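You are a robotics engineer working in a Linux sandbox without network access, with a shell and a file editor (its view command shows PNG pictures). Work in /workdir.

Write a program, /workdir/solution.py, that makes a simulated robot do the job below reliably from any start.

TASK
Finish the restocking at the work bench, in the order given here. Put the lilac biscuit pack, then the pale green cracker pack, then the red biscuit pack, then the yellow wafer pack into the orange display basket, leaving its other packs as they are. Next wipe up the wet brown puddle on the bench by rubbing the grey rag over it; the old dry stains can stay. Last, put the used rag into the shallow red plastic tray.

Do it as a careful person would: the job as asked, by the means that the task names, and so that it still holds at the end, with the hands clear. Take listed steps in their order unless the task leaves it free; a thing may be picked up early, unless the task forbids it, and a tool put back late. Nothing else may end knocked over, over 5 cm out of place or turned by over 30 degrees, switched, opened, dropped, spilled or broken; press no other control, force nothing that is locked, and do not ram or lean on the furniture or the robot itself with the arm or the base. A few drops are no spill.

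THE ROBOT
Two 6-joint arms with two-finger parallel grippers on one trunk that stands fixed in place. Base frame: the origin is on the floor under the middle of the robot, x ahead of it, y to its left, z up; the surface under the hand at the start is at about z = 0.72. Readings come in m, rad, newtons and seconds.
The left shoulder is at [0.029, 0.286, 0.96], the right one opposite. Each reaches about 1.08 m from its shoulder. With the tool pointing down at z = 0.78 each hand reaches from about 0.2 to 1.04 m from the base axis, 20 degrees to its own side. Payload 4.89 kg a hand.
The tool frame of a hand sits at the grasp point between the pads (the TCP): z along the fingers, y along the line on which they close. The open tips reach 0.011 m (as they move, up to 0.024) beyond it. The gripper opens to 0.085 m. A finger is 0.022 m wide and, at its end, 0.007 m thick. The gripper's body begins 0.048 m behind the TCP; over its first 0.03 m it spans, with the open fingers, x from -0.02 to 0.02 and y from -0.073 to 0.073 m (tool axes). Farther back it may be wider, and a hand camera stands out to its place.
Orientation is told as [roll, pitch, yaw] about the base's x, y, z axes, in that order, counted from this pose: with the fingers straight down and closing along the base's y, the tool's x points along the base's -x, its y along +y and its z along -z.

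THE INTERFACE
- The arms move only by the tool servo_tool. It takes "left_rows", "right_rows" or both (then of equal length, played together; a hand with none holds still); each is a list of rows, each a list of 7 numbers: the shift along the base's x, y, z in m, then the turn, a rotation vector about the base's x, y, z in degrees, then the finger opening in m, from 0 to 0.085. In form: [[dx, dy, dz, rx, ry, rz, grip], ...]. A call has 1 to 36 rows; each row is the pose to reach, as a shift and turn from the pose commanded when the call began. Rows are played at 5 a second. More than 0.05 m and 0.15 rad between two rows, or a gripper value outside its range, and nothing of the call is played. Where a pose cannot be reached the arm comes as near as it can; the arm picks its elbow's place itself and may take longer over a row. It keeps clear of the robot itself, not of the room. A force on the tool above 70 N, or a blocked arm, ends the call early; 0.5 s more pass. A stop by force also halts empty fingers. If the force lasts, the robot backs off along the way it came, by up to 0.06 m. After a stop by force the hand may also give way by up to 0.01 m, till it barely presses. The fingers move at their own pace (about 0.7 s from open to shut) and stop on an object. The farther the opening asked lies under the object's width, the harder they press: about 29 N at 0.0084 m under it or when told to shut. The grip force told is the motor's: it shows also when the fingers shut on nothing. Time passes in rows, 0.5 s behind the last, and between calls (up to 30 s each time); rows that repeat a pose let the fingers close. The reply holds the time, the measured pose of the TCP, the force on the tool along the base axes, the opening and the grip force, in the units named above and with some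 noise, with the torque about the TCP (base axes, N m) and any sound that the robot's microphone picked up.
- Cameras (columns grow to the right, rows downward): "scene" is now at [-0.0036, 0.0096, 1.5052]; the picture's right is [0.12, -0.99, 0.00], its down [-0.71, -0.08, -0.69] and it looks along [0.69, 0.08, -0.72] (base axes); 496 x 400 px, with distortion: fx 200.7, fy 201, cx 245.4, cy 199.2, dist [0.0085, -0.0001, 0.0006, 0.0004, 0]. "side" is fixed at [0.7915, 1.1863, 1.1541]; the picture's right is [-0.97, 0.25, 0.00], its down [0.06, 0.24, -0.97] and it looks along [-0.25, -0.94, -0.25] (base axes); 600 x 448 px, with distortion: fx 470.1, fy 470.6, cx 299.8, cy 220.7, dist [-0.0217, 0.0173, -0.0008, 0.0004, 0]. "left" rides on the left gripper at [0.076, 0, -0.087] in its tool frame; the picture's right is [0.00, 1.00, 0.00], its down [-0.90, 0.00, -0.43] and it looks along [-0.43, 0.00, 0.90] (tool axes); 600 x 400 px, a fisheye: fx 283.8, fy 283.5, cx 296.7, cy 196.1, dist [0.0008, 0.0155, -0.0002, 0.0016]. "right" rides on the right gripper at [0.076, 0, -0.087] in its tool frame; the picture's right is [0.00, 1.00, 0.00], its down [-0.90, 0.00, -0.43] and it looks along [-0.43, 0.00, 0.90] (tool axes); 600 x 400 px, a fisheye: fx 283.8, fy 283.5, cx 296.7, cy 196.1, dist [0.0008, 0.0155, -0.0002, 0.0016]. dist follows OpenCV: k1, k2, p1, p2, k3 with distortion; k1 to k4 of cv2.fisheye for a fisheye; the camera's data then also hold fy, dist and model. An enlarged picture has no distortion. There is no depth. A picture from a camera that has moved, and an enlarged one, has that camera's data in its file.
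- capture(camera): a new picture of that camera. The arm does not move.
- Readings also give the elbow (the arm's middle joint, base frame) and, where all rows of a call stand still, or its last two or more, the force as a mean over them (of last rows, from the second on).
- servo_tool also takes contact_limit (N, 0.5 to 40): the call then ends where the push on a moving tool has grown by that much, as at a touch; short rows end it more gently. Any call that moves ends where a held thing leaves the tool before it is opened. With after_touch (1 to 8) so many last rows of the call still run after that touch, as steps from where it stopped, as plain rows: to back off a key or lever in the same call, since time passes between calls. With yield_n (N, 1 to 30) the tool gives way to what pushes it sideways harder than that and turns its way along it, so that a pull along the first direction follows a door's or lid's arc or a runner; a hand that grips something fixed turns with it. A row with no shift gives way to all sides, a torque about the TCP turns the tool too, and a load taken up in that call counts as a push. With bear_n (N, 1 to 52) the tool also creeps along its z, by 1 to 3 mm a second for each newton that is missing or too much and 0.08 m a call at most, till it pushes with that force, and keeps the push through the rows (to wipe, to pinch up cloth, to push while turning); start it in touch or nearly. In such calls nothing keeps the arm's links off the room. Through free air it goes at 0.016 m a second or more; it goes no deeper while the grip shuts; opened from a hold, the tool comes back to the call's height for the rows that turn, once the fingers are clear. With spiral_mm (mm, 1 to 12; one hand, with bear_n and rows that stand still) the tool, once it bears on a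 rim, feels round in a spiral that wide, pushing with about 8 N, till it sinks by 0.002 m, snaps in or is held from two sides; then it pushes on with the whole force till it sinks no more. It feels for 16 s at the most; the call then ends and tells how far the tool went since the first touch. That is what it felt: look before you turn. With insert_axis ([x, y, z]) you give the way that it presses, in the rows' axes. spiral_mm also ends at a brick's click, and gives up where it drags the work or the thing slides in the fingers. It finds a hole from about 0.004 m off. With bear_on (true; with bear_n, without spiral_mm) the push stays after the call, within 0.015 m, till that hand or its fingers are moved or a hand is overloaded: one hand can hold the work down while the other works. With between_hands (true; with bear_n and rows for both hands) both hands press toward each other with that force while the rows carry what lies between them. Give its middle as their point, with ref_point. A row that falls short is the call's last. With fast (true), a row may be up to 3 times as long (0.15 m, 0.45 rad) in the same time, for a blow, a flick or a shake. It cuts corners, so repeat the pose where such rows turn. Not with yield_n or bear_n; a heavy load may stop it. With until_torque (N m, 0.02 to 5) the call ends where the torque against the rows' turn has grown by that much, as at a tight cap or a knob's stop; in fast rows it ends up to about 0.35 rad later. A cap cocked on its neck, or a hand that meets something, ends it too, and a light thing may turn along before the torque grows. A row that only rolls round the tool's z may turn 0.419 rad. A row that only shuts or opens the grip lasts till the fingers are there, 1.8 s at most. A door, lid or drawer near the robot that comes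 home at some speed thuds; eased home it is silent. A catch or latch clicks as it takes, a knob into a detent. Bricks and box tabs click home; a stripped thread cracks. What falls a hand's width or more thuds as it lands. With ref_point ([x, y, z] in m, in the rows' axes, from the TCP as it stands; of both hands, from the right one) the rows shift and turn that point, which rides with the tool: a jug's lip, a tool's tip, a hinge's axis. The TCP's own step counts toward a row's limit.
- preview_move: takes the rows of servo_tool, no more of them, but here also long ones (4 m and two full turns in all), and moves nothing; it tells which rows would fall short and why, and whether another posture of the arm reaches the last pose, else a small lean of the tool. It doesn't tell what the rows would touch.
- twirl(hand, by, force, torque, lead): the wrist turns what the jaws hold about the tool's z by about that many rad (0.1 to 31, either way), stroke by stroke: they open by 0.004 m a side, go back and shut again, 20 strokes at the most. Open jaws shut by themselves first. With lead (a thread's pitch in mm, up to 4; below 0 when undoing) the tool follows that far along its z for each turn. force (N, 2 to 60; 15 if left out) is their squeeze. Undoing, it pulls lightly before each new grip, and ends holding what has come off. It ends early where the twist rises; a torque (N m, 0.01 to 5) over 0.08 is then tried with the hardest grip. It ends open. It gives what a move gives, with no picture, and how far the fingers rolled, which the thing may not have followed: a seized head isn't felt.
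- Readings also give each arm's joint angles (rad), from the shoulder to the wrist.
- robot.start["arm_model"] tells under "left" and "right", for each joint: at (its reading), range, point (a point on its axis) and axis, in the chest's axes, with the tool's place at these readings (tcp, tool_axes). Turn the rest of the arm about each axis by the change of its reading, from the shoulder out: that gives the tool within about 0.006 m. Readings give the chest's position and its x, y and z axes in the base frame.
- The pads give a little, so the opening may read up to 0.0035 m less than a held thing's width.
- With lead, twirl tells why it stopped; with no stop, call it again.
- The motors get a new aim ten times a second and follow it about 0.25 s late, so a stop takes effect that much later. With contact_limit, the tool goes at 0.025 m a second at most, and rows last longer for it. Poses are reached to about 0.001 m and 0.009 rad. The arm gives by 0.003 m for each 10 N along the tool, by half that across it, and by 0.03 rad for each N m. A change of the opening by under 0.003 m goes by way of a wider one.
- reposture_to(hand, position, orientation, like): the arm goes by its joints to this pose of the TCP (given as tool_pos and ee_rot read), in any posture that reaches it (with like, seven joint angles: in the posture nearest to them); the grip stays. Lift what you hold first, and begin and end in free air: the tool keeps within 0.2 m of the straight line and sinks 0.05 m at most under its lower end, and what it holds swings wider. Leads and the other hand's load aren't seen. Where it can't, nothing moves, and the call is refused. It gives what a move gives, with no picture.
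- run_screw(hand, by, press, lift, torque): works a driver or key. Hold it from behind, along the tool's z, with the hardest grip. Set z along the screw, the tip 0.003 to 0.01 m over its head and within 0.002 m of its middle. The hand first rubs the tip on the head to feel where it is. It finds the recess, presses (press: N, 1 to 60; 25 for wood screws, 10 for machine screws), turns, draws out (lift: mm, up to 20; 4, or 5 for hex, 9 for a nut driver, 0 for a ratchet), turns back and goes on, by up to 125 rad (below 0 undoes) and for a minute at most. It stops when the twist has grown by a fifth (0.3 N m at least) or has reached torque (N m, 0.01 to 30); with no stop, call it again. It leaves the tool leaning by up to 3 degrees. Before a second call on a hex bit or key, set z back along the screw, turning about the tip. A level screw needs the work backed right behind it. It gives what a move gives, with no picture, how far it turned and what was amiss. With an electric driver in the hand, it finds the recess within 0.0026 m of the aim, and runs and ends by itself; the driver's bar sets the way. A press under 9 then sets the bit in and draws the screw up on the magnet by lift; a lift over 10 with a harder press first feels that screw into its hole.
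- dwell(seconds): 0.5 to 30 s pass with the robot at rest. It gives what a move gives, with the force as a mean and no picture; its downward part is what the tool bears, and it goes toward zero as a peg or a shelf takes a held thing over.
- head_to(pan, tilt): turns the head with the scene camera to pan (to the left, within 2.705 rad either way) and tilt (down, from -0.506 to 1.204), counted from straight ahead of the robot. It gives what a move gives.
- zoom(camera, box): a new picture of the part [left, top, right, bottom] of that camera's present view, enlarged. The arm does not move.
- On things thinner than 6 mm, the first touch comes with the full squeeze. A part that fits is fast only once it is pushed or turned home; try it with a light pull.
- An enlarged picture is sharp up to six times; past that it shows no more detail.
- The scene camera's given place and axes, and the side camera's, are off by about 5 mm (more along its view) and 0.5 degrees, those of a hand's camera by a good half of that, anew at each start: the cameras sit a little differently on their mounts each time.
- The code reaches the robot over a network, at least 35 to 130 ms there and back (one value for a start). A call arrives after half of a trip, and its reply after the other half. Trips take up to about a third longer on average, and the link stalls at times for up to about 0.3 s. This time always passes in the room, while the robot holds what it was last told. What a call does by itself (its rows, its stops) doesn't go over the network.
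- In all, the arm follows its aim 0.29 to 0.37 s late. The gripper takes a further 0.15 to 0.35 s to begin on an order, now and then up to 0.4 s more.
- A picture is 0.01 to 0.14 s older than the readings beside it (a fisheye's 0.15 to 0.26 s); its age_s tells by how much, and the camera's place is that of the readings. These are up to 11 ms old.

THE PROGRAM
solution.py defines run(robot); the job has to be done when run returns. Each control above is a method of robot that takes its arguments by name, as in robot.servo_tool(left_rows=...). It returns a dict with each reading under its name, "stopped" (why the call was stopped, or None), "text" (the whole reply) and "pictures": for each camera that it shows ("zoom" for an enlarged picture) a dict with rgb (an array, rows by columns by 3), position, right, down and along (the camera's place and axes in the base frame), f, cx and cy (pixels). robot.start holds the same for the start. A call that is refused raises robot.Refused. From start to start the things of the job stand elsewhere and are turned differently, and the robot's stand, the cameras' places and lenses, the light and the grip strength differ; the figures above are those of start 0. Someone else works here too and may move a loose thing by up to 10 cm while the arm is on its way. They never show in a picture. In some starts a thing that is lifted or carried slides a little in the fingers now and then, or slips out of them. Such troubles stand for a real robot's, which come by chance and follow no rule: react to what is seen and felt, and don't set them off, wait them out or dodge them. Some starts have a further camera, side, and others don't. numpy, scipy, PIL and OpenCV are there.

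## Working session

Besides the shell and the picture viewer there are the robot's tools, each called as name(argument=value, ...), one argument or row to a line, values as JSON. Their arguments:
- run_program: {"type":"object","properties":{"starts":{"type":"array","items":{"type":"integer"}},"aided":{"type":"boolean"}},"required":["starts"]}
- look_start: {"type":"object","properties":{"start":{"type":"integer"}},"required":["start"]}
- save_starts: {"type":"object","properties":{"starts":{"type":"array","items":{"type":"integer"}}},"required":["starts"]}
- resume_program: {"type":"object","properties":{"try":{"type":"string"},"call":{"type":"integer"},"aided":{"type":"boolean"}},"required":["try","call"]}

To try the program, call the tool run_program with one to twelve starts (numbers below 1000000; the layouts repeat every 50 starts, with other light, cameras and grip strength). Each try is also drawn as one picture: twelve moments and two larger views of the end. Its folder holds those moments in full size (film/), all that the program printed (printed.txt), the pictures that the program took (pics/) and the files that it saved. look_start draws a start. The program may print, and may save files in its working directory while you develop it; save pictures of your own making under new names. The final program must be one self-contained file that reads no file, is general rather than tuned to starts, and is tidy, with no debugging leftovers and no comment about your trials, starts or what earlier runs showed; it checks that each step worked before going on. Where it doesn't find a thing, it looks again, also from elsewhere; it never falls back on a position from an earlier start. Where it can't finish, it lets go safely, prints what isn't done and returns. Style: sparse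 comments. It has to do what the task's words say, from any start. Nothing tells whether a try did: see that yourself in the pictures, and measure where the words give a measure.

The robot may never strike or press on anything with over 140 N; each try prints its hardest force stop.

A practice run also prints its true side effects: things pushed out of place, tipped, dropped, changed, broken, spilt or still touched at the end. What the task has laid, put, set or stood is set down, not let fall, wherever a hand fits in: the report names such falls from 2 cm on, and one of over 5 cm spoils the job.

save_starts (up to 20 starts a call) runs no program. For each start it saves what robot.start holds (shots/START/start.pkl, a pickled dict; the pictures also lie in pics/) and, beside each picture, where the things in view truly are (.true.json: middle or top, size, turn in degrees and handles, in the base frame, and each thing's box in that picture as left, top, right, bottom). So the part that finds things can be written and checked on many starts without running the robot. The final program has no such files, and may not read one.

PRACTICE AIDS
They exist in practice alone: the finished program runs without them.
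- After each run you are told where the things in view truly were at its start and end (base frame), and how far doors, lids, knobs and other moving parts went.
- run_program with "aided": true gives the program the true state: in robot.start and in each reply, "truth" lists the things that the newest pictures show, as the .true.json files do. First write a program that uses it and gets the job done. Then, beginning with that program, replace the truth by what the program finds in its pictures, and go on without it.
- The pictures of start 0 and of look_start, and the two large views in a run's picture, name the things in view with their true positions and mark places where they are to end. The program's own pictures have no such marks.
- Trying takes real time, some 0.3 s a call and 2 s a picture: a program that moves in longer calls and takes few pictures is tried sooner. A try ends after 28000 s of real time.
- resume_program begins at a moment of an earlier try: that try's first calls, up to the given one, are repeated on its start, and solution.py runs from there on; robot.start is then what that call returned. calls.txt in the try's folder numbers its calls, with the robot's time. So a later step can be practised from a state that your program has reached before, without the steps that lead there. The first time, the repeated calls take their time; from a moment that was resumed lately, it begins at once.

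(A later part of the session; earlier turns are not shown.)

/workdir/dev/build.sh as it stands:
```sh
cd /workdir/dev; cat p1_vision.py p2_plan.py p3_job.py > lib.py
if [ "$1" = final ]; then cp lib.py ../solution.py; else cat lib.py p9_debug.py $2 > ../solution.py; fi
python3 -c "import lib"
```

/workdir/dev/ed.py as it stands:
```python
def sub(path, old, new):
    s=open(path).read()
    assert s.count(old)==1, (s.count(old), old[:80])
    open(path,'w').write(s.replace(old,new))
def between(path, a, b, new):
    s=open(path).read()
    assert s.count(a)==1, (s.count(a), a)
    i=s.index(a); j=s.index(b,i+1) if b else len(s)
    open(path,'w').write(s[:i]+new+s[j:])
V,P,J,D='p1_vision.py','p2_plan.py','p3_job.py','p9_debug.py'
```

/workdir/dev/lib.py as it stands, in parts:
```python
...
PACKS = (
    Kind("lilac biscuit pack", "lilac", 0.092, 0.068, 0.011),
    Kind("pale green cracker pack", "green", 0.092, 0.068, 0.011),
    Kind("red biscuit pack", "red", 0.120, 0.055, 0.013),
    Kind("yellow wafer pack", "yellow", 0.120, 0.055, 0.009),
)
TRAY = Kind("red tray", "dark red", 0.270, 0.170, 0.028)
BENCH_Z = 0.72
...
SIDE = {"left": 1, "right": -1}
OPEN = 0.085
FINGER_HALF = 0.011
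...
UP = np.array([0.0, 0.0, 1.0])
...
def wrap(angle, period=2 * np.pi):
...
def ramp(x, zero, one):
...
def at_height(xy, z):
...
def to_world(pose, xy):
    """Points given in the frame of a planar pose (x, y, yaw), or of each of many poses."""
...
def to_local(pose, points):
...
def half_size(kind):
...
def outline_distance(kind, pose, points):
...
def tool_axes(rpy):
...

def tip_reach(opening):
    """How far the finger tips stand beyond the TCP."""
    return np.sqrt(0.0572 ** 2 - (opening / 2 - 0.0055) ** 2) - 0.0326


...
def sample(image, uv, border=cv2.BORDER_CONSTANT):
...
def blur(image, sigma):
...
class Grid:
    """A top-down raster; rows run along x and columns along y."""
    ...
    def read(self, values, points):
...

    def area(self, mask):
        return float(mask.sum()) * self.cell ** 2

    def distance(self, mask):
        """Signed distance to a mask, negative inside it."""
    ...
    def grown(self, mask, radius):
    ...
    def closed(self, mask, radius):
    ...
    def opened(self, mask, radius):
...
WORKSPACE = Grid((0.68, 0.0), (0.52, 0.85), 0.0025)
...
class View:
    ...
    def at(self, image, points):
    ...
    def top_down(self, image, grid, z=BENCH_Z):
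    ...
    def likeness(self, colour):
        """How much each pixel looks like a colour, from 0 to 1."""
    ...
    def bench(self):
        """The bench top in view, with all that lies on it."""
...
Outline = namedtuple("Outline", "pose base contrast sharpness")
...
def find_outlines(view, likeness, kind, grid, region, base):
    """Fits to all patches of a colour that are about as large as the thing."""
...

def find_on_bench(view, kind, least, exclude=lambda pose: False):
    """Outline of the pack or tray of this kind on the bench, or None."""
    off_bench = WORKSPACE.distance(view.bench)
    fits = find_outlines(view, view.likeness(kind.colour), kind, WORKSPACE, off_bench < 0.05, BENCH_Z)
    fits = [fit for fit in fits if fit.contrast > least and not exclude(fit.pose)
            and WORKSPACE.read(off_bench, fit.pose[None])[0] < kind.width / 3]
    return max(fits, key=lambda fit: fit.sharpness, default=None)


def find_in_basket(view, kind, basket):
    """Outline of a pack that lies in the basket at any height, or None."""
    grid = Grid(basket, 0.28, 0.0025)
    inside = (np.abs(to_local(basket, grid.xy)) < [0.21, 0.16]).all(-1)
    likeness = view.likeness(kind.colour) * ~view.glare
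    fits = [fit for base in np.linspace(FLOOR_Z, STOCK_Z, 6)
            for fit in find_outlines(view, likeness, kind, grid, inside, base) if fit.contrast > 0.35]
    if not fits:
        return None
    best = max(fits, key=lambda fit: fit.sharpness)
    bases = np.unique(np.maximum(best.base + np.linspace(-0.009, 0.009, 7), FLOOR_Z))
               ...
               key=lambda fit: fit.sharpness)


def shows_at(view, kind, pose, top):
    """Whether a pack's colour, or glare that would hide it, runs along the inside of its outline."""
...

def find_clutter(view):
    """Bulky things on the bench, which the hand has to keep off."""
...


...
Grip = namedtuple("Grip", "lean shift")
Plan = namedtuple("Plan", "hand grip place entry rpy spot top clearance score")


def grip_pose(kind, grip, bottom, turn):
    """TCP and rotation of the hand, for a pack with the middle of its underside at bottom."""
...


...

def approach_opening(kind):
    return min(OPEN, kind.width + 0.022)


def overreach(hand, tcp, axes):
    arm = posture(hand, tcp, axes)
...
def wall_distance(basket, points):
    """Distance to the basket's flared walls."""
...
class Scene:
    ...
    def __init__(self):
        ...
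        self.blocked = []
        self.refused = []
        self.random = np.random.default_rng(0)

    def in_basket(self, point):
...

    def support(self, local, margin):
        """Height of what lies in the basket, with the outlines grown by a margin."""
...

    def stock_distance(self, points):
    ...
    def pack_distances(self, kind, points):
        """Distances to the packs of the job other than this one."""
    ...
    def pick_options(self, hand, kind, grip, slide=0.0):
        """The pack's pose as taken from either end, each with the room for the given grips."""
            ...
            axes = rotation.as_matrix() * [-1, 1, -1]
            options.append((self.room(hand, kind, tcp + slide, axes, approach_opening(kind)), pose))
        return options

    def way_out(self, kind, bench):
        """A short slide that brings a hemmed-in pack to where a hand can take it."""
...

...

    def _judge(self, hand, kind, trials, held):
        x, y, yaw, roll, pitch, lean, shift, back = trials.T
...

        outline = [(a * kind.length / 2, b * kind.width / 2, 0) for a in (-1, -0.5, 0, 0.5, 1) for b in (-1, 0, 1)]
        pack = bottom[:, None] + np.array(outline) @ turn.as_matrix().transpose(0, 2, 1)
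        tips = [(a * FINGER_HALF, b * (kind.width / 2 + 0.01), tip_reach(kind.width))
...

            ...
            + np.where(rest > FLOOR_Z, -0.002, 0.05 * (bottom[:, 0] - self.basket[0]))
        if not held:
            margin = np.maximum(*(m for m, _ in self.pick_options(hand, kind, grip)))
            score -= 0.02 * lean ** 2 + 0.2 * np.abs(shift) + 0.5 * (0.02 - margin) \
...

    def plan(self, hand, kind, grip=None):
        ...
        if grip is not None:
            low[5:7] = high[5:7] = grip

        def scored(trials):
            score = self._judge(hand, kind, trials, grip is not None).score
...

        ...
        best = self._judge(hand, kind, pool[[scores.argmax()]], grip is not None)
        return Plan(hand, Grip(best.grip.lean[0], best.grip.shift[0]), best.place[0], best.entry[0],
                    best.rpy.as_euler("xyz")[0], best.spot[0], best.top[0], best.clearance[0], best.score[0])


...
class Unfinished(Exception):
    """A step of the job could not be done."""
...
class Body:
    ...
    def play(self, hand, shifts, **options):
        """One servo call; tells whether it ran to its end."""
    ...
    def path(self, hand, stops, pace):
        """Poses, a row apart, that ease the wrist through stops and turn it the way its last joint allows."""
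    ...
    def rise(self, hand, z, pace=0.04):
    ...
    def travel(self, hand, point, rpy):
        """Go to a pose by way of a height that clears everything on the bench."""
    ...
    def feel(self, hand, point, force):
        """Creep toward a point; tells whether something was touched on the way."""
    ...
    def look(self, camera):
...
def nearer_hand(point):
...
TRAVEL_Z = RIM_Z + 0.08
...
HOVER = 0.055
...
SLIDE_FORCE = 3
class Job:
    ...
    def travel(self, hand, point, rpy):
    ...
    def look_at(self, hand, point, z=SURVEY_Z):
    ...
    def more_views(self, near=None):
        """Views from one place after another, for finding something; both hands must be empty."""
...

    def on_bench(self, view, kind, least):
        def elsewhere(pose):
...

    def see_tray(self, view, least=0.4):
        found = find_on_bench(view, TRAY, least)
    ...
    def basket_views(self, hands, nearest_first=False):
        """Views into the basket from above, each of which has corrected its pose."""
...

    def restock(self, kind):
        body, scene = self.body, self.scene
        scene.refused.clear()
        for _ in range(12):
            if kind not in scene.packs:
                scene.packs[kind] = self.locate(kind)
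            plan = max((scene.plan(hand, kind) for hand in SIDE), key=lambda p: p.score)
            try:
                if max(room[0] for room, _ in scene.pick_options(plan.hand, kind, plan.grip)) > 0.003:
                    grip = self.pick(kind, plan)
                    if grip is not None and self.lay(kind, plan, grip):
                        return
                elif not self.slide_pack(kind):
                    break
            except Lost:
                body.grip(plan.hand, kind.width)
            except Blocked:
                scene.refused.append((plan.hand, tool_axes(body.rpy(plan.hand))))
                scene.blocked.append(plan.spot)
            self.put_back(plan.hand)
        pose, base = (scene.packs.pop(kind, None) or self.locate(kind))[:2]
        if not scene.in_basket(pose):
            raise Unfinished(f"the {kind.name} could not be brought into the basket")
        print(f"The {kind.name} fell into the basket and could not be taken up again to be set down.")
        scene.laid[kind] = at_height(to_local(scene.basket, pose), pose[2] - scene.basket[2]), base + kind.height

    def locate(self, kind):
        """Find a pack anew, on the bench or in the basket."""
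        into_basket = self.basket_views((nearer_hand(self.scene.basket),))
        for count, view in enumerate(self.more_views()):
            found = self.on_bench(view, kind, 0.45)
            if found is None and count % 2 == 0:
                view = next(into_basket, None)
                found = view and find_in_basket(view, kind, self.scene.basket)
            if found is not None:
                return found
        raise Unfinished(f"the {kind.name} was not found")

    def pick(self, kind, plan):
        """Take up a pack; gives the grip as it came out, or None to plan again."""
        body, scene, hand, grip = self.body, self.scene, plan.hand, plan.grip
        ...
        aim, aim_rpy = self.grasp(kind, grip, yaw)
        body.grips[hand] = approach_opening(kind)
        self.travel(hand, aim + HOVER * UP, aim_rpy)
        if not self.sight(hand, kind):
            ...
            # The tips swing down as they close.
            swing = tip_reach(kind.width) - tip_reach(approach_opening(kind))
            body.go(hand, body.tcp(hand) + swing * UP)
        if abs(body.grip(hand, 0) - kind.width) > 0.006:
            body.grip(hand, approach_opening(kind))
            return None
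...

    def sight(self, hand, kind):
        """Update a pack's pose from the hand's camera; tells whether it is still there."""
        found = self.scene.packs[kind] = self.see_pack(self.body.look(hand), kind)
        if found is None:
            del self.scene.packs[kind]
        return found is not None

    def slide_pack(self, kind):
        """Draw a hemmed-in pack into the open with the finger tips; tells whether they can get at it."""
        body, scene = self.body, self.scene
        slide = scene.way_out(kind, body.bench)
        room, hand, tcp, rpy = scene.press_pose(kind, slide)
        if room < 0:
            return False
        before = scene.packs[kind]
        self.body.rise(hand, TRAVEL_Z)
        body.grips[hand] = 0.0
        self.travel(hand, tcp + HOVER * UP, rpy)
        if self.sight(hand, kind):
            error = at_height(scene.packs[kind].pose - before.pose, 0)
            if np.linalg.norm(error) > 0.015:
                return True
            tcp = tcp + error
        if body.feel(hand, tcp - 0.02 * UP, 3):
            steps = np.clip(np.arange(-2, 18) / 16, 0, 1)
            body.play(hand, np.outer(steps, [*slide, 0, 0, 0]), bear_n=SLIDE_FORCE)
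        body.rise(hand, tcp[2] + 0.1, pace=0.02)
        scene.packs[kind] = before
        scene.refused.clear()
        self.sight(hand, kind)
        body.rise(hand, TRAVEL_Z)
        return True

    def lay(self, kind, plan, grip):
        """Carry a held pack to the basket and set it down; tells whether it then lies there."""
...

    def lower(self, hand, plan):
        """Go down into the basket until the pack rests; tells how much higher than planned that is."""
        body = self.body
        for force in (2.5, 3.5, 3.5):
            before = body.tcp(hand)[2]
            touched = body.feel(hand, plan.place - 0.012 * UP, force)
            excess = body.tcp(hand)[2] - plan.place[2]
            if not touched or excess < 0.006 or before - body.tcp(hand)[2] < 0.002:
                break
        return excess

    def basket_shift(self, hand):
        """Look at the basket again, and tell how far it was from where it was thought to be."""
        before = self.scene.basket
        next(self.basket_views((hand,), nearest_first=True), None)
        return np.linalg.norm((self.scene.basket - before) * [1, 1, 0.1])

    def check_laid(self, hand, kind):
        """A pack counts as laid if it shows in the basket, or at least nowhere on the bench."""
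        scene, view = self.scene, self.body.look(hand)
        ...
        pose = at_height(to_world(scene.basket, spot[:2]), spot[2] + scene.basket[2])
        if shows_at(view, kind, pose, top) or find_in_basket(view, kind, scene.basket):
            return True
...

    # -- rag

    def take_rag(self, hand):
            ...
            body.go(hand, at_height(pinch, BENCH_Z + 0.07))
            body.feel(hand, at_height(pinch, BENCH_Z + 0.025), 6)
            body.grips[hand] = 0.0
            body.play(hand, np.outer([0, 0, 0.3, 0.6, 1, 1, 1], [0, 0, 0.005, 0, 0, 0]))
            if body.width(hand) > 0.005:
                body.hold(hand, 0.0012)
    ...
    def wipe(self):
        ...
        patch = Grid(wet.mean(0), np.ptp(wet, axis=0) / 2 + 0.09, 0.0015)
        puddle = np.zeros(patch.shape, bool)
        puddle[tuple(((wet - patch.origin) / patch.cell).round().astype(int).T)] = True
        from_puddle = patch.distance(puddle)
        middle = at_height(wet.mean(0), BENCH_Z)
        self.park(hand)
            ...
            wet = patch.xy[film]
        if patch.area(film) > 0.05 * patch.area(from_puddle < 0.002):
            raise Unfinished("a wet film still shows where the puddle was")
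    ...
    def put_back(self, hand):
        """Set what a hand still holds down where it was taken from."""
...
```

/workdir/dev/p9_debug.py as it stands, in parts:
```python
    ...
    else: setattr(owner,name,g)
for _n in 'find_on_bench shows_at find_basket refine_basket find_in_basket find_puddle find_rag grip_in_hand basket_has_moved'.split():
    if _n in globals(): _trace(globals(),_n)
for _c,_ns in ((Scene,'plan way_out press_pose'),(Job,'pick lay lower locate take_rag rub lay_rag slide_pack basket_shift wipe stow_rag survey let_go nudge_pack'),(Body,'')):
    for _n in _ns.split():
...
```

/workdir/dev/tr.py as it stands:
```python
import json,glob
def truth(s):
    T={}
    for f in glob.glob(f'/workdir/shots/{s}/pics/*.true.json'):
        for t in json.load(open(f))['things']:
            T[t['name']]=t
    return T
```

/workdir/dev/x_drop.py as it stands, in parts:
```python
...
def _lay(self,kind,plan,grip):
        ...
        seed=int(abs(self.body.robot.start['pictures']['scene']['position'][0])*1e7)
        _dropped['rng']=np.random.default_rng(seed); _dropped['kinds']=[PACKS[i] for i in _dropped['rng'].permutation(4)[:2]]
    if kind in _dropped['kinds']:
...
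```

```bash
cd /workdir/dev && cat > /tmp/e.py <<'E'
import sys; sys.path.insert(0,'.')
from ed import *
between(V,'def find_on_bench(','def find_in_basket(','''def stands_out(view, kind, fit):
    """Whether an outline is strong, or at least has bare bench all round it."""
    points = Grid(fit.pose, kind.length, 0.003).xy
    ring = at_height(points[np.abs(outline_distance(kind, fit.pose, points) - 0.014) < 0.006], BENCH_Z)
    seen = view.at(view.clear, ring)
    return fit.contrast > 0.75 or view.at(view.likeness("bench"), ring) @ seen > 0.7 * seen.sum()


def find_on_bench(view, kind, least, accept=lambda fit: True):
    """Outline of the pack or tray of this kind on the bench, or None."""
    off_bench = WORKSPACE.distance(view.bench)
    fits = find_outlines(view, view.likeness(kind.colour), kind, WORKSPACE, off_bench < 0.05, BENCH_Z)
    fits = [fit for fit in fits if fit.contrast > least and accept(fit)
            and WORKSPACE.read(off_bench, fit.pose[None])[0] < kind.width / 3]
    return max(fits, key=lambda fit: fit.sharpness, default=None)


''')
sub(V,'''def find_clutter(view):''','''def bared_share(view, points):
    """How much of the place where the rag lay now shows as bare bench."""
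    grid = Grid(points.mean(0), 0.25, WORKSPACE.cell)
    place = grid.grown(grid.closed(grid.marked(points), 0.005), -0.012) & view.seen(grid)
    bare = grid.opened(view.top_down(view.likeness("bench"), grid) > 0.5, 0.008)
    return (bare & place).sum() / max(place.sum(), 1)


def find_clutter(view):''')
sub(V,'''    def area(self, mask):''','''    def marked(self, points):
        mask = np.zeros(self.shape, bool)
        cells = ((points - self.origin) / self.cell).round().astype(int)
        mask[tuple(cells.clip(0, np.array(self.shape) - 1).T)] = True
        return mask

    def area(self, mask):''')
sub(J,'''        puddle = np.zeros(patch.shape, bool)
        puddle[tuple(((wet - patch.origin) / patch.cell).round().astype(int).T)] = True
        from_puddle = patch.distance(puddle)
''','''        puddle = patch.grown(patch.marked(wet), 0.002)
        from_puddle = patch.distance(puddle)
''')
sub(J,'0.05 * patch.area(from_puddle < 0.002)','0.05 * patch.area(puddle)')

# planner
sub(P,'''def approach_opening(kind):
    return min(OPEN, kind.width + 0.022)


''','')
sub(P,'''Plan = namedtuple(''','''Slide = namedtuple("Slide", "hand tcp rpy way room score")
Plan = namedtuple(''')
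sub(P,'''        self.refused = []
''','''        self.refused = []
        self.landings = []
''')
sub(P,'''    def support(self, local, margin):''','''    def opening(self, kind):
        """How wide the fingers are as they come down round a pack."""
        return min(OPEN, kind.width + (0.012 if self.in_basket(self.packs[kind].pose) else 0.022))

    def note_laid(self, kind, outline):
        spot = at_height(to_local(self.basket, outline.pose), outline.pose[2] - self.basket[2])
        self.laid[kind] = spot, outline.base + kind.height

    def support(self, local, margin):''')
sub(P,'approach_opening(kind)), pose))','self.opening(kind)), pose))')
between(P,'    def way_out(self','    def _judge(self','''    def evolve(self, score, low, high, count, breed):
        """The best of many random trials, bred further. Trials begin with x, y, yaw, roll and pitch."""
        pool = self.random.uniform(low, high, (count, len(high)))
        pool[:, 3:5] *= self.random.uniform(size=(count, 1))
        scores = score(pool)
        for spread in np.geomspace(0.2, 0.012, 14):
            # The best of each breed go on, so that no kind of solution dies out early.
            group = np.floor(pool[:, 2] / (np.pi / 4)) + breed(pool)
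            order = np.argsort(-scores)
            keep = np.concatenate([order[group[order] == s][:2] for s in np.unique(group)] + [order[:12]])
            children = np.repeat(pool[keep], 16, 0)
            children += self.random.normal(size=children.shape) * (high - low) * spread \\
                * self.random.uniform(0.2, 1, (len(children), 1))
            children[:, 2] = wrap(children[:, 2])
            children = children.clip(low, high)
            keep = np.unique(keep)
            pool, scores = np.vstack([pool[keep], children]), np.append(scores[keep], score(children))
        return pool[[scores.argmax()]]

    def _judge_slide(self, hand, kind, trials, off_bench):
        pose, base = self.packs[kind][:2]
        spot, rpy, way = trials[:, :2], trials[:, [3, 4, 2]], at_height(trials[:, 7:], 0)
        axes = tool_axes(rpy)
        top = base + kind.height + FINGER_HALF * np.abs(np.sin(rpy[:, 1]))
        tcp = at_height(to_world(pose, spot), top) - tip_reach(0) * axes[..., 2]
        room = np.minimum(*(self.room(hand, kind, at, axes, 0) for at in (tcp, tcp + way)))
        room_after = np.max([option[0] for taker in SIDE
                             for option in self.pick_options(taker, kind, Grip(*trials[:, 5:7].T), way)], 0)

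        outline = at_height(to_world(pose, pack_points(kind)), base + 0.004)
        points = outline + np.linspace(0 * way, way, 4)[:, :, None]
        gaps = [wall_distance(self.basket, points), self.stock_distance(points)]
        gaps += [0.15 * gap for gap in self.pack_distances(kind, points)]
        if not self.in_basket(pose):
            gaps += [WORKSPACE.read(self.clutter, points), -WORKSPACE.read(off_bench, points)]
        squeeze = np.maximum(-np.min(gaps, 0).min(-1), 0)
        score = 3 * np.minimum(room, 0.005) + np.minimum(room_after, 0.015) \\
            - 4 * (squeeze.max(0) - squeeze[0]) - 0.05 * np.linalg.norm(way, axis=1) \\
            - 0.15 * np.linalg.norm(spot, axis=1) - 0.01 * (rpy[:, :2] ** 2).sum(1)
        return tcp, rpy, way, room, score

    def plan_slide(self, hand, kind, bench):
        """Search for a way to draw a pack with the shut fingers to where a hand can take it."""
        off_bench = WORKSPACE.distance(bench)
        high = np.array([*(half_size(kind) - 0.012), np.pi, 0.4, 0.6, 0.5, 0.28 * kind.length, 0.1, 0.1])
        best = self.evolve(lambda trials: self._judge_slide(hand, kind, trials, off_bench)[-1],
                           -high, high, 4000, lambda trials: (trials[:, 7:] > 0) @ [0.1, 0.2])
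        return Slide(hand, *(part[0] for part in self._judge_slide(hand, kind, best, off_bench)))

''')
sub(P,'''        outline = [(a * kind.length / 2, b * kind.width / 2, 0) for a in (-1, -0.5, 0, 0.5, 1) for b in (-1, 0, 1)]
        pack = bottom[:, None] + np.array(outline) @''','''        outline = pack_points(kind)
        pack = bottom[:, None] + outline @''')
sub(P,'''def grip_pose(kind''','''def pack_points(kind):
    return at_height([(a, b) for a in (-1, -0.5, 0, 0.5, 1) for b in (-1, 0, 1)] * half_size(kind), 0)


def grip_pose(kind''')
sub(P,'''        if not held:
''','''        score -= 8 * np.maximum(0.003 - clearance, 0)
        for spot in self.blocked:
            score -= 0.01 * ((np.hypot(x - spot[0], y - spot[1]) < 0.02) & (np.abs(wrap(yaw - spot[2])) < 0.4))
        for spot in self.landings:
            score -= 0.035 * ramp(np.hypot(x - spot[0], y - spot[1]), 0.055, 0.03)
        if not held:
''')
between(P,'''        def scored(trials):''','''        return Plan(hand, Grip(best''','''        best = self.evolve(lambda trials: self._judge(hand, kind, trials, grip is not None).score,
                           low, high, 5000, lambda trials: self.support(trials[:, :2], 0.01))
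        best = self._judge(hand, kind, best, grip is not None)
''')
sub(P,'''            low[5:7] = high[5:7] = grip

''','''            low[5:7] = high[5:7] = grip
''')

# job
between(J,'    def on_bench(self','    def see_tray(self','''    def on_bench(self, view, kind, least, near=None):
        scene = self.scene

        def accept(fit):
            on_tray = self.tray is not None and outline_distance(TRAY, self.tray, fit.pose) < 0.01
            elsewhere = scene.in_basket(fit.pose) or on_tray and kind.colour in TRAY.colour \\
                or WORKSPACE.read(scene.clutter, fit.pose[None])[0] < -0.01 \\
                or near is not None and np.linalg.norm((fit.pose - near)[:2]) > 0.16
            return not elsewhere and stands_out(view, kind, fit)

        return find_on_bench(view, kind, least, accept)

''')
between(J,'    def restock(self','    def pick(self','''    def restock(self, kind):
        body, scene = self.body, self.scene
        scene.refused.clear()
        scene.landings.clear()
        for _ in range(12):
            if kind not in scene.packs:
                scene.packs[kind] = self.locate(kind)
            plan = max((scene.plan(hand, kind) for hand in SIDE), key=lambda p: p.score)
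            try:
                if max(room[0] for room, _ in scene.pick_options(plan.hand, kind, plan.grip)) > 0.002:
                    grip = self.pick(kind, plan)
                    if grip is not None and self.lay(kind, plan, grip):
                        return
                elif not self.slide_pack(kind):
                    break
            except Lost:
                scene.landings.clear()
                body.grip(plan.hand, kind.width)
            except Blocked:
                hand = min(SIDE, key=lambda side: body.tcp(side)[2])
                scene.refused.append((hand, tool_axes(body.rpy(hand))))
                scene.blocked.append(plan.spot)
            for hand in SIDE:
                self.put_back(hand)
        found = scene.packs.pop(kind, None) or self.locate(kind)
        if not scene.in_basket(found.pose):
            raise Unfinished(f"the {kind.name} could not be brought into the basket")
        print(f"The {kind.name} fell into the basket and could not be taken up again to be set down.")
        scene.note_laid(kind, found)

    def locate(self, kind):
        """Find a pack anew, on the bench or in the basket."""
        scene = self.scene
        into_basket = self.basket_views((nearer_hand(scene.basket),))
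        for count, view in enumerate(self.more_views()):
            found = self.on_bench(view, kind, 0.45)
            if found is not None and found.contrast < 0.75:
                closer = self.look_at(nearer_hand(found.pose), found.pose, TRAVEL_Z)
                found = self.on_bench(closer, kind, 0.68 if count < 3 else 0.5, found.pose)
            if found is None and count % 2 == 0:
                view = next(into_basket, None)
                found = view and find_in_basket(view, kind, scene.basket)
                if found is not None and not scene.landings:
                    scene.landings.append(to_local(scene.basket, found.pose))
            if found is not None:
                return found
        raise Unfinished(f"the {kind.name} was not found")

''')
sub(J,'''        body.grips[hand] = approach_opening(kind)
''','''        opening = body.grips[hand] = scene.opening(kind)
''')
sub(J,'tip_reach(approach_opening(kind))','tip_reach(opening)')
sub(J,'body.grip(hand, approach_opening(kind))','body.grip(hand, opening)')
between(J,'    def sight(self','    def lay(self','''    def sight(self, hand, kind):
        """Update a pack's pose from the hand's camera; tells whether it is still about there."""
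        scene, view = self.scene, self.body.look(hand)
        last = scene.packs.pop(kind).pose
        if scene.in_basket(last):
            found = find_in_basket(view, kind, scene.basket)
        else:
            found = self.on_bench(view, kind, 0.45, last)
        if found is not None:
            scene.packs[kind] = found
        return found is not None

    def slide_pack(self, kind):
        """Draw a hemmed-in pack into the open with the finger tips; tells whether they can get at it."""
        body, scene = self.body, self.scene
        hand, tcp, rpy, way, room, _ = max((scene.plan_slide(hand, kind, body.bench) for hand in SIDE),
                                           key=lambda slide: slide.score)
        if room < 0 or np.linalg.norm(way) < 0.004:
            return False
        before = scene.packs[kind].pose
        body.grips[hand] = 0.0
        self.travel(hand, tcp + HOVER * UP, rpy)
        if self.sight(hand, kind):
            error = at_height(scene.packs[kind].pose - before, 0)
            if np.linalg.norm(error) < 0.012 and body.feel(hand, tcp + error - 0.02 * UP, 3):
                steps = np.clip(np.arange(-2, 18) / 16, 0, 1)
                body.play(hand, np.outer(steps, [*way, 0, 0, 0]), bear_n=SLIDE_FORCE)
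                body.rise(hand, tcp[2] + 0.1, pace=0.02)
                self.sight(hand, kind)
        scene.refused.clear()
        return True

''')
between(J,'    def lower(self','    def basket_shift(self','''    def lower(self, hand, plan):
        """Go down into the basket until the pack rests; tells how much higher than planned that is."""
        body = self.body

        def excess():
            return body.tcp(hand)[2] - plan.place[2]

        try:
            for force in (2.5, 3.5, 3.5):
                before = excess()
                touched = body.feel(hand, plan.place - 0.012 * UP, force)
                if not touched or not 0.006 < excess() < before - 0.002:
                    break
        except Lost:
            if excess() > 0.01:
                raise
        return excess()

''')
between(J,'''        if shows_at(view, kind, pose, top) or''','    # -- rag','''        if shows_at(view, kind, pose, top):
            return True
        found = find_in_basket(view, kind, scene.basket)
        if found is not None:
            scene.note_laid(kind, found)
            return True
        found = self.on_bench(next(self.more_views()), kind, 0.6)
        if found is not None:
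            scene.packs[kind] = found
            del scene.laid[kind]
        return found is None

''')
sub(J,'''            body.feel(hand, at_height(pinch, BENCH_Z + 0.025), 6)
''','''            body.feel(hand, at_height(pinch, BENCH_Z + 0.025), 6)
            if bared_share(body.look(hand), again[0]) > 0.12 + 0.1 * attempt:
                continue
''')
sub(D,"'plan way_out press_pose'","'plan plan_slide'")
sub(D,"find_on_bench shows_at","bared_share find_on_bench shows_at")
E
python3 /tmp/e.py && sh build.sh x x_drop.py && cat > t5.py <<'E'
from t4 import *
np.set_printoptions(precision=3)
def case(s,basket,laid,kind,pose,base):
    S=scene(s); S.packs={kind:Outline(np.array(pose),base,1,1)}
    for k,(p,b) in laid.items(): S.note_laid(PACKS[k],Outline(np.array(p),b,1,1))
    if S.in_basket(S.packs[kind].pose): S.landings=[to_local(S.basket,np.array(pose))]
    for i in range(3):
        t=time.time(); p=max((S.plan(h,kind) for h in SIDE),key=lambda p:p.score)
        room=max(r[0] for r,_ in S.pick_options(p.hand,kind,p.grip))
        print(s,kind.colour,p.hand,'room %.1f clr %.1f'%(room*1000,p.clearance*1000),p.grip.lean.round(2),p.spot,'top',p.top,[np.linalg.norm(l-p.spot[:2]).round(3) for l in S.landings],'%.1fs'%(time.time()-t))
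        if room>0.002: break
        t=time.time(); sl=max((S.plan_slide(h,kind,np.ones(WORKSPACE.shape,bool)) for h in SIDE),key=lambda p:p.score); print('    ',sl.hand,sl.rpy,sl.way,'room %.1f score %.1f'%(sl.room*1000,sl.score*1000),'%.1fs'%(time.time()-t))
        if sl.room<0: break
        S.packs[kind]=Outline(S.packs[kind].pose+sl.way,base,1,1)
r=np.radians
case(2,0,{0:((0.952,-0.045,4.281),0.726)},PACKS[1],(0.880,-0.047,0.375),0.726)
case(3,0,{0:((0.948,-0.053,2.26),0.726),1:((0.932,-0.05,-0.996),0.737),2:((0.938,-0.051,0.549),0.748)},PACKS[3],(0.972,0.055,3.128),0.726)
case(12,0,{0:((0.95,-0.039,r(-110)),0.726),1:((0.953,-0.043,r(-113)),0.737),2:((0.954,-0.045,r(179)),0.748)},PACKS[3],(0.878,-0.083,2.4),0.735)
case(10,0,{},PACKS[0],(0.708,0.053,1.64),0.72)
E
python3 t5.py
```

```text
2 green left room -5.8 clr 18.5 0.21 [0.031 0.019 0.837] top 0.748 [np.float64(0.061)] 2.9sTraceback (most recent call last):
  File "/workdir/dev/t5.py", line 16, in <module>
    case(2,0,{0:((0.952,-0.045,4.281),0.726)},PACKS[1],(0.880,-0.047,0.375),0.726)
    ~~~~^^^^^^^^^^^^^^^^^^^^^^^^^^^^^^^^^^^^^^^^^^^^^^^^^^^^^^^^^^^^^^^^^^^^^^^^^^
  File "/workdir/dev/t5.py", line 12, in case
    t=time.time(); sl=max((S.plan_slide(h,kind,np.ones(WORKSPACE.shape,bool)) for h in SIDE),key=lambda p:p.score); print('    ',sl.hand,sl.rpy,sl.way,'room %.1f score %.1f'%(sl.room*1000,sl.score*1000),'%.1fs'%(time.time()-t))
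                      ~~~^^^^^^^^^^^^^^^^^^^^^^^^^^^^^^^^^^^^^^^^^^^^^^^^^^^^^^^^^^^^^^^^^^^^^^^^^^^^^^^^^^^^^^^^^
  File "/workdir/dev/t5.py", line 12, in <genexpr>
    t=time.time(); sl=max((S.plan_slide(h,kind,np.ones(WORKSPACE.shape,bool)) for h in SIDE),key=lambda p:p.score); print('    ',sl.hand,sl.rpy,sl.way,'room %.1f score %.1f'%(sl.room*1000,sl.score*1000),'%.1fs'%(time.time()-t))
                           ~~~~~~~~~~~~^^^^^^^^^^^^^^^^^^^^^^^^^^^^^^^^^^^^^^
  File "/workdir/dev/lib.py", line 803, in plan_slide
    best = self.evolve(lambda trials: self._judge_slide(hand, kind, trials, off_bench)[-1],
                       -high, high, 4000, lambda trials: (trials[:, 7:] > 0) @ [0.1, 0.2])
  File "/workdir/dev/lib.py", line 762, in evolve
    scores = score(pool)
  File "/workdir/dev/lib.py", line 803, in <lambda>
    best = self.evolve(lambda trials: self._judge_slide(hand, kind, trials, off_bench)[-1],
                                      ~~~~~~~~~~~~~~~~~^^^^^^^^^^^^^^^^^^^^^^^^^^^^^^^
  File "/workdir/dev/lib.py", line 789, in _judge_slide
    gaps = [wall_distance(self.basket, points), self.stock_distance(points)]
                                                ~~~~~~~~~~~~~~~~~~~^^^^^^^^
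  File "/workdir/dev/lib.py", line 723, in stock_distance
    beside = BASKET_FLOOR.read(self.stock, to_local(self.basket, points))
  File "/workdir/dev/lib.py", line 135, in read
    return sample(values, cells[..., ::-1], cv2.BORDER_REPLICATE)
  File "/workdir/dev/lib.py", line 115, in sample
    values = cv2.remap(np.asarray(image, np.float32), flat, None, cv2.INTER_LINEAR,
                       borderMode=border)
cv2.error: OpenCV(4.12.0) /io/opencv/modules/imgproc/src/imgwarp.cpp:1713: error: (-215:Assertion failed) dst.cols < SHRT_MAX && dst.rows < SHRT_MAX && src.cols < SHRT_MAX && src.rows < SHRT_MAX in function 'remap'
```

```bash
cd /workdir/dev && cat > /tmp/e.py <<'E'
import sys; sys.path.insert(0,'.')
from ed import *
between(V,'def sample(','def blur(','''def sample(image, uv, border=cv2.BORDER_CONSTANT):
    count, channels = uv.size // 2, image.shape[2:]
    rows = np.zeros((count // 512 + 1, 512, 2), np.float32)
    rows.reshape(-1, 2)[:count] = uv.reshape(-1, 2)
    values = cv2.remap(np.asarray(image, np.float32), rows, None, cv2.INTER_LINEAR, borderMode=border)
    return values.reshape(-1, *channels)[:count].reshape(uv.shape[:-1] + channels)


''')
E
python3 /tmp/e.py && sh build.sh x x_drop.py && python3 t5.py
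```

```text
2 green left room -5.8 clr 18.5 0.21 [0.031 0.019 0.837] top 0.748 [np.float64(0.061)] 3.0s
     right [-0.068 -0.26   1.9  ] [ 0.032 -0.019  0.   ] room 7.5 score 13.3 7.7s
2 green right room 2.0 clr 20.2 -0.16 [ 0.035  0.016 -1.439] top 0.748 [np.float64(0.064)] 2.8s
     right [-0.179 -0.006  2.249] [0. 0. 0.] room 5.5 score 16.5 7.6s
2 green right room 2.0 clr 21.8 -0.14 [0.034 0.008 0.491] top 0.748 [np.float64(0.072)] 2.2s
3 yellow left room -12.0 clr 20.7 0.31 [0.027 0.018 1.449] top 0.77 [np.float64(0.114)] 4.2s
     left [-0.166  0.239  2.247] [ 0.    -0.016  0.   ] room 6.7 score 15.3 7.7s
3 yellow left room 3.7 clr 19.8 0.31 [0.027 0.024 2.132] top 0.77 [np.float64(0.115)] 4.0s
12 yellow right room -0.0 clr 22.0 -0.26 [ 0.038  0.009 -0.918] top 0.77 [np.float64(0.083)] 4.0s
     right [-0.006 -0.045  2.093] [-0.001  0.001  0.   ] room 10.8 score 14.8 8.1s
12 yellow right room -0.0 clr 22.0 -0.27 [ 0.038  0.008 -1.256] top 0.77 [np.float64(0.083)] 4.6s
     right [-0.062  0.082 -2.405] [0.001 0.    0.   ] room 14.5 score 14.8 9.5s
12 yellow right room 0.0 clr 22.0 -0.25 [ 0.041  0.008 -1.014] top 0.77 [np.float64(0.085)] 5.3s
     right [-0.098  0.088 -2.23 ] [0.001 0.    0.   ] room 13.2 score 14.6 11.0s
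10 lilac left room -12.8 clr 21.0 0.36 [ 0.081 -0.035  1.004] top 0.737 [] 2.2s
     right [-0.013 -0.059 -0.078] [-0.032  0.002  0.   ] room 5.1 score 28.3 8.7s
10 lilac left room 14.8 clr 20.7 -0.16 [ 0.098 -0.02  -1.688] top 0.737 [] 3.4s
```

```bash
cd /workdir/dev && cat > /tmp/e.py <<'E'
import sys; sys.path.insert(0,'.')
from ed import *
sub(P,"score = 3 * np.minimum(room, 0.005) + np.minimum(room_after, 0.015) \\","score = 3 * np.minimum(room, 0.004) + 0.2 * room + 1.3 * np.minimum(room_after, 0.015) \\")
between(J,'''            try:
                if max(room[0] for room''','''            except Lost:
                scene.landings''','''            room = max(room[0] for room, _ in scene.pick_options(plan.hand, kind, plan.grip))
            try:
                if room > 0.003 or not self.slide_pack(kind):
                    if room < -0.003:
                        break
                    grip = self.pick(kind, plan)
                    if grip is not None and self.lay(kind, plan, grip):
                        return
''')
sub(J,"tells whether they can get at it.","tells whether that could be tried.")
E
python3 /tmp/e.py && sed -i 's/permutation(4)\[:2\]\]/permutation(4)[:2]]/' x_drop.py && sh build.sh x x_drop.py
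```

```text
(no output)
```

run_program(
  starts=[10,11,14,16,18,38],
)

```text
start 10: the program ran to its end; ended at 403 s after 167 calls; force stops 0; side effects: none; picture: runs/013_start10/film.png
truly, at the start (base frame, m): tea biscuit pack middle [0.708, 0.053, 0.725], turned 94.0 degrees; orange display basket top [0.96, -0.032, 0.726], turned 90.0 degrees; cracker pack middle [0.476, -0.462, 0.725], turned 46.0 degrees; cream biscuit pack middle [0.426, -0.107, 0.727], turned -3.0 degrees; wafer pack middle [0.654, -0.234, 0.725], turned 62.0 degrees; dust rag middle [0.676, 0.337, 0.733], its own corners [[0.678, 0.314, 0.723], [0.546, 0.342, 0.723], [0.74, 0.469, 0.724], [0.765, 0.236, 0.725]], 62% lying open; red tray top [0.388, 0.444, 0.724], turned 41.0 degrees
truly, at the end (base frame, m): tea biscuit pack middle [0.952, 0.018, 0.731], turned 149.0 degrees; orange display basket top [0.96, -0.032, 0.726], turned 90.0 degrees; cracker pack middle [0.951, -0.005, 0.742], turned -50.0 degrees; cream biscuit pack middle [0.95, -0.005, 0.754], turned -2.0 degrees; wafer pack middle [1.004, 0.08, 0.739], turned 144.0 degrees; dust rag middle [0.396, 0.444, 0.745], its own corners [[0.409, 0.433, 0.738], [0.333, 0.43, 0.727], [0.397, 0.427, 0.727], [0.483, 0.429, 0.729]], 26% lying open; red tray top [0.388, 0.444, 0.724], turned 41.0 degrees; plastic tray middle [0.388, 0.444, 0.734], turned 41.0 degrees; crisp bag middle [0.675, -0.64, 0.745], turned 94.0 degrees; sponge middle [0.37, -0.77, 0.736], turned 90.0 degrees; cardboard tray middle [0.676, -0.715, 0.759], turned 90.0 degrees; cake bar middle [0.6, -0.8, 0.733], turned 96.0 degrees

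start 11: the program ran to its end; ended at 431 s after 172 calls; force stops 0; side effects: cream was dropped, not set down; cream biscuit pack was let fall 10 cm into its place; picture: runs/013_start11/film.png
truly, at the start (base frame, m): tea biscuit pack middle [0.701, 0.054, 0.725], turned -76.0 degrees; cracker pack middle [0.36, -0.347, 0.725], turned -103.0 degrees; cream biscuit pack middle [0.492, -0.423, 0.727], turned 169.0 degrees; wafer pack middle [0.645, -0.342, 0.725], turned 66.0 degrees; dust rag middle [0.726, 0.387, 0.733], its own corners [[0.728, 0.364, 0.723], [0.596, 0.393, 0.723], [0.79, 0.52, 0.724], [0.815, 0.287, 0.725]], 62% lying open; red tray top [0.389, 0.484, 0.724], turned -78.0 degrees
truly, at the end (base frame, m): tea biscuit pack middle [1.011, 0.08, 0.731], turned -25.0 degrees; cracker pack middle [1.011, 0.065, 0.742], turned -30.0 degrees; cream biscuit pack middle [0.989, 0.063, 0.754], turned -157.0 degrees; wafer pack middle [1.013, 0.075, 0.765], turned -171.0 degrees; dust rag middle [0.38, 0.491, 0.748], its own corners [[0.385, 0.503, 0.738], [0.373, 0.433, 0.727], [0.394, 0.5, 0.727], [0.425, 0.554, 0.727]], 23% lying open; red tray top [0.389, 0.484, 0.724], turned -78.0 degrees; plastic tray middle [0.389, 0.484, 0.734], turned -78.0 degrees; sponge middle [0.42, -0.72, 0.736]; crisp bag middle [0.725, -0.59, 0.745], turned 94.0 degrees; cake bar middle [0.65, -0.75, 0.733], turned 96.0 degrees; cardboard tray middle [0.726, -0.665, 0.759], turned 90.0 degrees

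start 14: the program ran to its end; ended at 307 s after 135 calls; force stops 0; side effects: none; picture: runs/013_start14/film.png
truly, at the start (base frame, m): tea biscuit pack middle [0.568, -0.059, 0.725], turned -106.0 degrees; cracker pack middle [0.363, -0.041, 0.725], turned -36.0 degrees; cream biscuit pack middle [0.337, -0.29, 0.727], turned 69.0 degrees; wafer pack middle [0.664, -0.033, 0.725], turned 92.0 degrees; dust rag middle [0.726, 0.387, 0.733], its own corners [[0.728, 0.364, 0.723], [0.596, 0.392, 0.723], [0.79, 0.519, 0.724], [0.815, 0.286, 0.725]], 62% lying open; red tray top [0.406, 0.424, 0.724], turned -168.0 degrees; plastic tray middle [0.406, 0.424, 0.734], turned -168.0 degrees
truly, at the end (base frame, m): tea biscuit pack middle [0.977, 0.042, 0.731], turned 121.0 degrees; cracker pack middle [0.975, 0.047, 0.742], turned -60.0 degrees; cream biscuit pack middle [0.975, 0.045, 0.754], turned 16.0 degrees; wafer pack middle [0.978, 0.047, 0.765], turned 4.0 degrees; dust rag middle [0.414, 0.432, 0.746], its own corners [[0.422, 0.392, 0.73], [0.36, 0.452, 0.727], [0.427, 0.408, 0.727], [0.486, 0.378, 0.728]], 26% lying open; red tray top [0.406, 0.424, 0.724], turned -168.0 degrees; plastic tray middle [0.406, 0.424, 0.734], turned -168.0 degrees; sponge middle [0.42, -0.72, 0.736]; crisp bag middle [0.725, -0.59, 0.745], turned 94.0 degrees; cake bar middle [0.65, -0.75, 0.733], turned 96.0 degrees; cardboard tray middle [0.726, -0.665, 0.759], turned 90.0 degrees

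start 16: the program ran to its end; ended at 383 s after 161 calls; force stops 0; side effects: tea biscuit was dropped, not set down; tea biscuit pack was let fall 17 cm into its place; picture: runs/013_start16/film.png
truly, at the start (base frame, m): tea biscuit pack middle [0.645, -0.1, 0.725], turned 123.0 degrees; orange display basket top [0.91, -0.082, 0.726], turned 90.0 degrees; cracker pack middle [0.455, -0.425, 0.725], turned 178.0 degrees; cream biscuit pack middle [0.308, -0.084, 0.727], turned 75.0 degrees; wafer pack middle [0.583, -0.329, 0.725], turned -164.0 degrees; dust rag middle [0.626, 0.287, 0.733], its own corners [[0.628, 0.264, 0.723], [0.496, 0.293, 0.723], [0.69, 0.42, 0.724], [0.715, 0.187, 0.725]], 62% lying open; red tray top [0.342, 0.409, 0.724], turned -88.0 degrees; crisp bag middle [0.625, -0.69, 0.745], turned 94.0 degrees
truly, at the end (base frame, m): tea biscuit pack middle [0.924, -0.011, 0.731], turned 164.0 degrees; cracker pack middle [0.923, -0.021, 0.742], turned -16.0 degrees; cream biscuit pack middle [0.925, -0.015, 0.754], turned 23.0 degrees; wafer pack middle [0.92, -0.023, 0.765], turned -128.0 degrees; dust rag middle [0.341, 0.424, 0.743], its own corners [[0.401, 0.403, 0.728], [0.306, 0.38, 0.726], [0.356, 0.431, 0.727], [0.403, 0.529, 0.731]], 36% lying open; red tray top [0.342, 0.409, 0.724], turned -88.0 degrees; crisp bag middle [0.625, -0.69, 0.745], turned 94.0 degrees; plastic tray middle [0.342, 0.409, 0.734], turned -88.0 degrees; cardboard tray middle [0.626, -0.765, 0.759], turned 90.0 degrees; sponge middle [0.32, -0.82, 0.736], turned 90.0 degrees

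start 18: the program ran to its end; ended at 379 s after 160 calls; force stops 0; side effects: tea biscuit was dropped, not set down; cracker was dropped, not set down; tea biscuit pack was let fall 11 cm into its place; cracker pack was let fall 12 cm into its place; picture: runs/013_start18/film.png
truly, at the start (base frame, m): tea biscuit pack middle [0.668, 0.047, 0.725], turned -13.0 degrees; orange display basket top [0.96, -0.082, 0.726], turned 90.0 degrees; cracker pack middle [0.466, -0.509, 0.725], turned -120.0 degrees; cream biscuit pack middle [0.388, -0.362, 0.727], turned -16.0 degrees; wafer pack middle [0.566, -0.184, 0.725], turned 167.0 degrees; dust rag middle [0.676, 0.287, 0.733], its own corners [[0.678, 0.264, 0.723], [0.546, 0.293, 0.723], [0.74, 0.42, 0.724], [0.765, 0.187, 0.725]], 62% lying open; red tray top [0.377, 0.413, 0.724], turned -21.0 degrees
truly, at the end (base frame, m): tea biscuit pack middle [0.973, -0.057, 0.731], turned 86.0 degrees; orange display basket top [0.96, -0.082, 0.726], turned 90.0 degrees; cracker pack middle [0.963, -0.056, 0.742], turned -88.0 degrees; cream biscuit pack middle [0.989, 0.039, 0.732], turned 2.0 degrees; wafer pack middle [0.88, -0.059, 0.73], turned -86.0 degrees; dust rag middle [0.383, 0.404, 0.744], its own corners [[0.343, 0.385, 0.729], [0.369, 0.458, 0.726], [0.383, 0.39, 0.727], [0.416, 0.317, 0.734]], 31% lying open; red tray top [0.377, 0.413, 0.724], turned -21.0 degrees; plastic tray middle [0.377, 0.413, 0.734], turned -21.0 degrees; crisp bag middle [0.675, -0.69, 0.745], turned 94.0 degrees; sponge middle [0.37, -0.82, 0.736]; cardboard tray middle [0.676, -0.765, 0.759], turned 90.0 degrees

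start 38: the program ran to its end; ended at 476 s after 176 calls; force stops 0; side effects: wafer was dropped, not set down; wafer pack was let fall 15 cm into its place; picture: runs/013_start38/film.png
truly, at the start (base frame, m): tea biscuit pack middle [0.756, -0.142, 0.725], turned -105.0 degrees; orange display basket top [1.01, -0.032, 0.726], turned 90.0 degrees; cracker pack middle [0.367, -0.265, 0.725], turned 158.0 degrees; cream biscuit pack middle [0.56, -0.467, 0.727], turned -72.0 degrees; wafer pack middle [0.724, -0.266, 0.725], turned -29.0 degrees; dust rag middle [0.726, 0.337, 0.733], its own corners [[0.728, 0.314, 0.723], [0.596, 0.342, 0.723], [0.79, 0.469, 0.724], [0.815, 0.236, 0.725]], 62% lying open; red tray top [0.414, 0.358, 0.724], turned 133.0 degrees
truly, at the end (base frame, m): tea biscuit pack middle [0.988, 0.024, 0.731], turned -95.0 degrees; orange display basket top [1.042, -0.002, 0.726], turned 91.0 degrees; cracker pack middle [1.01, 0.053, 0.742], turned 43.0 degrees; cream biscuit pack middle [0.99, 0.059, 0.754], turned -157.0 degrees; wafer pack middle [0.966, -0.028, 0.737], turned 179.0 degrees; dust rag middle [0.424, 0.345, 0.745], its own corners [[0.416, 0.313, 0.735], [0.382, 0.403, 0.727], [0.409, 0.342, 0.728], [0.419, 0.245, 0.73]], 28% lying open; red tray top [0.414, 0.358, 0.724], turned 133.0 degrees; sponge middle [0.42, -0.77, 0.736]; plastic tray middle [0.414, 0.358, 0.734], turned 133.0 degrees; crisp bag middle [0.725, -0.64, 0.745], turned 94.0 degrees; cardboard tray middle [0.726, -0.715, 0.759], turned 90.0 degrees
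The yellow wafer pack fell into the basket and could not be taken up again to be set down.
```

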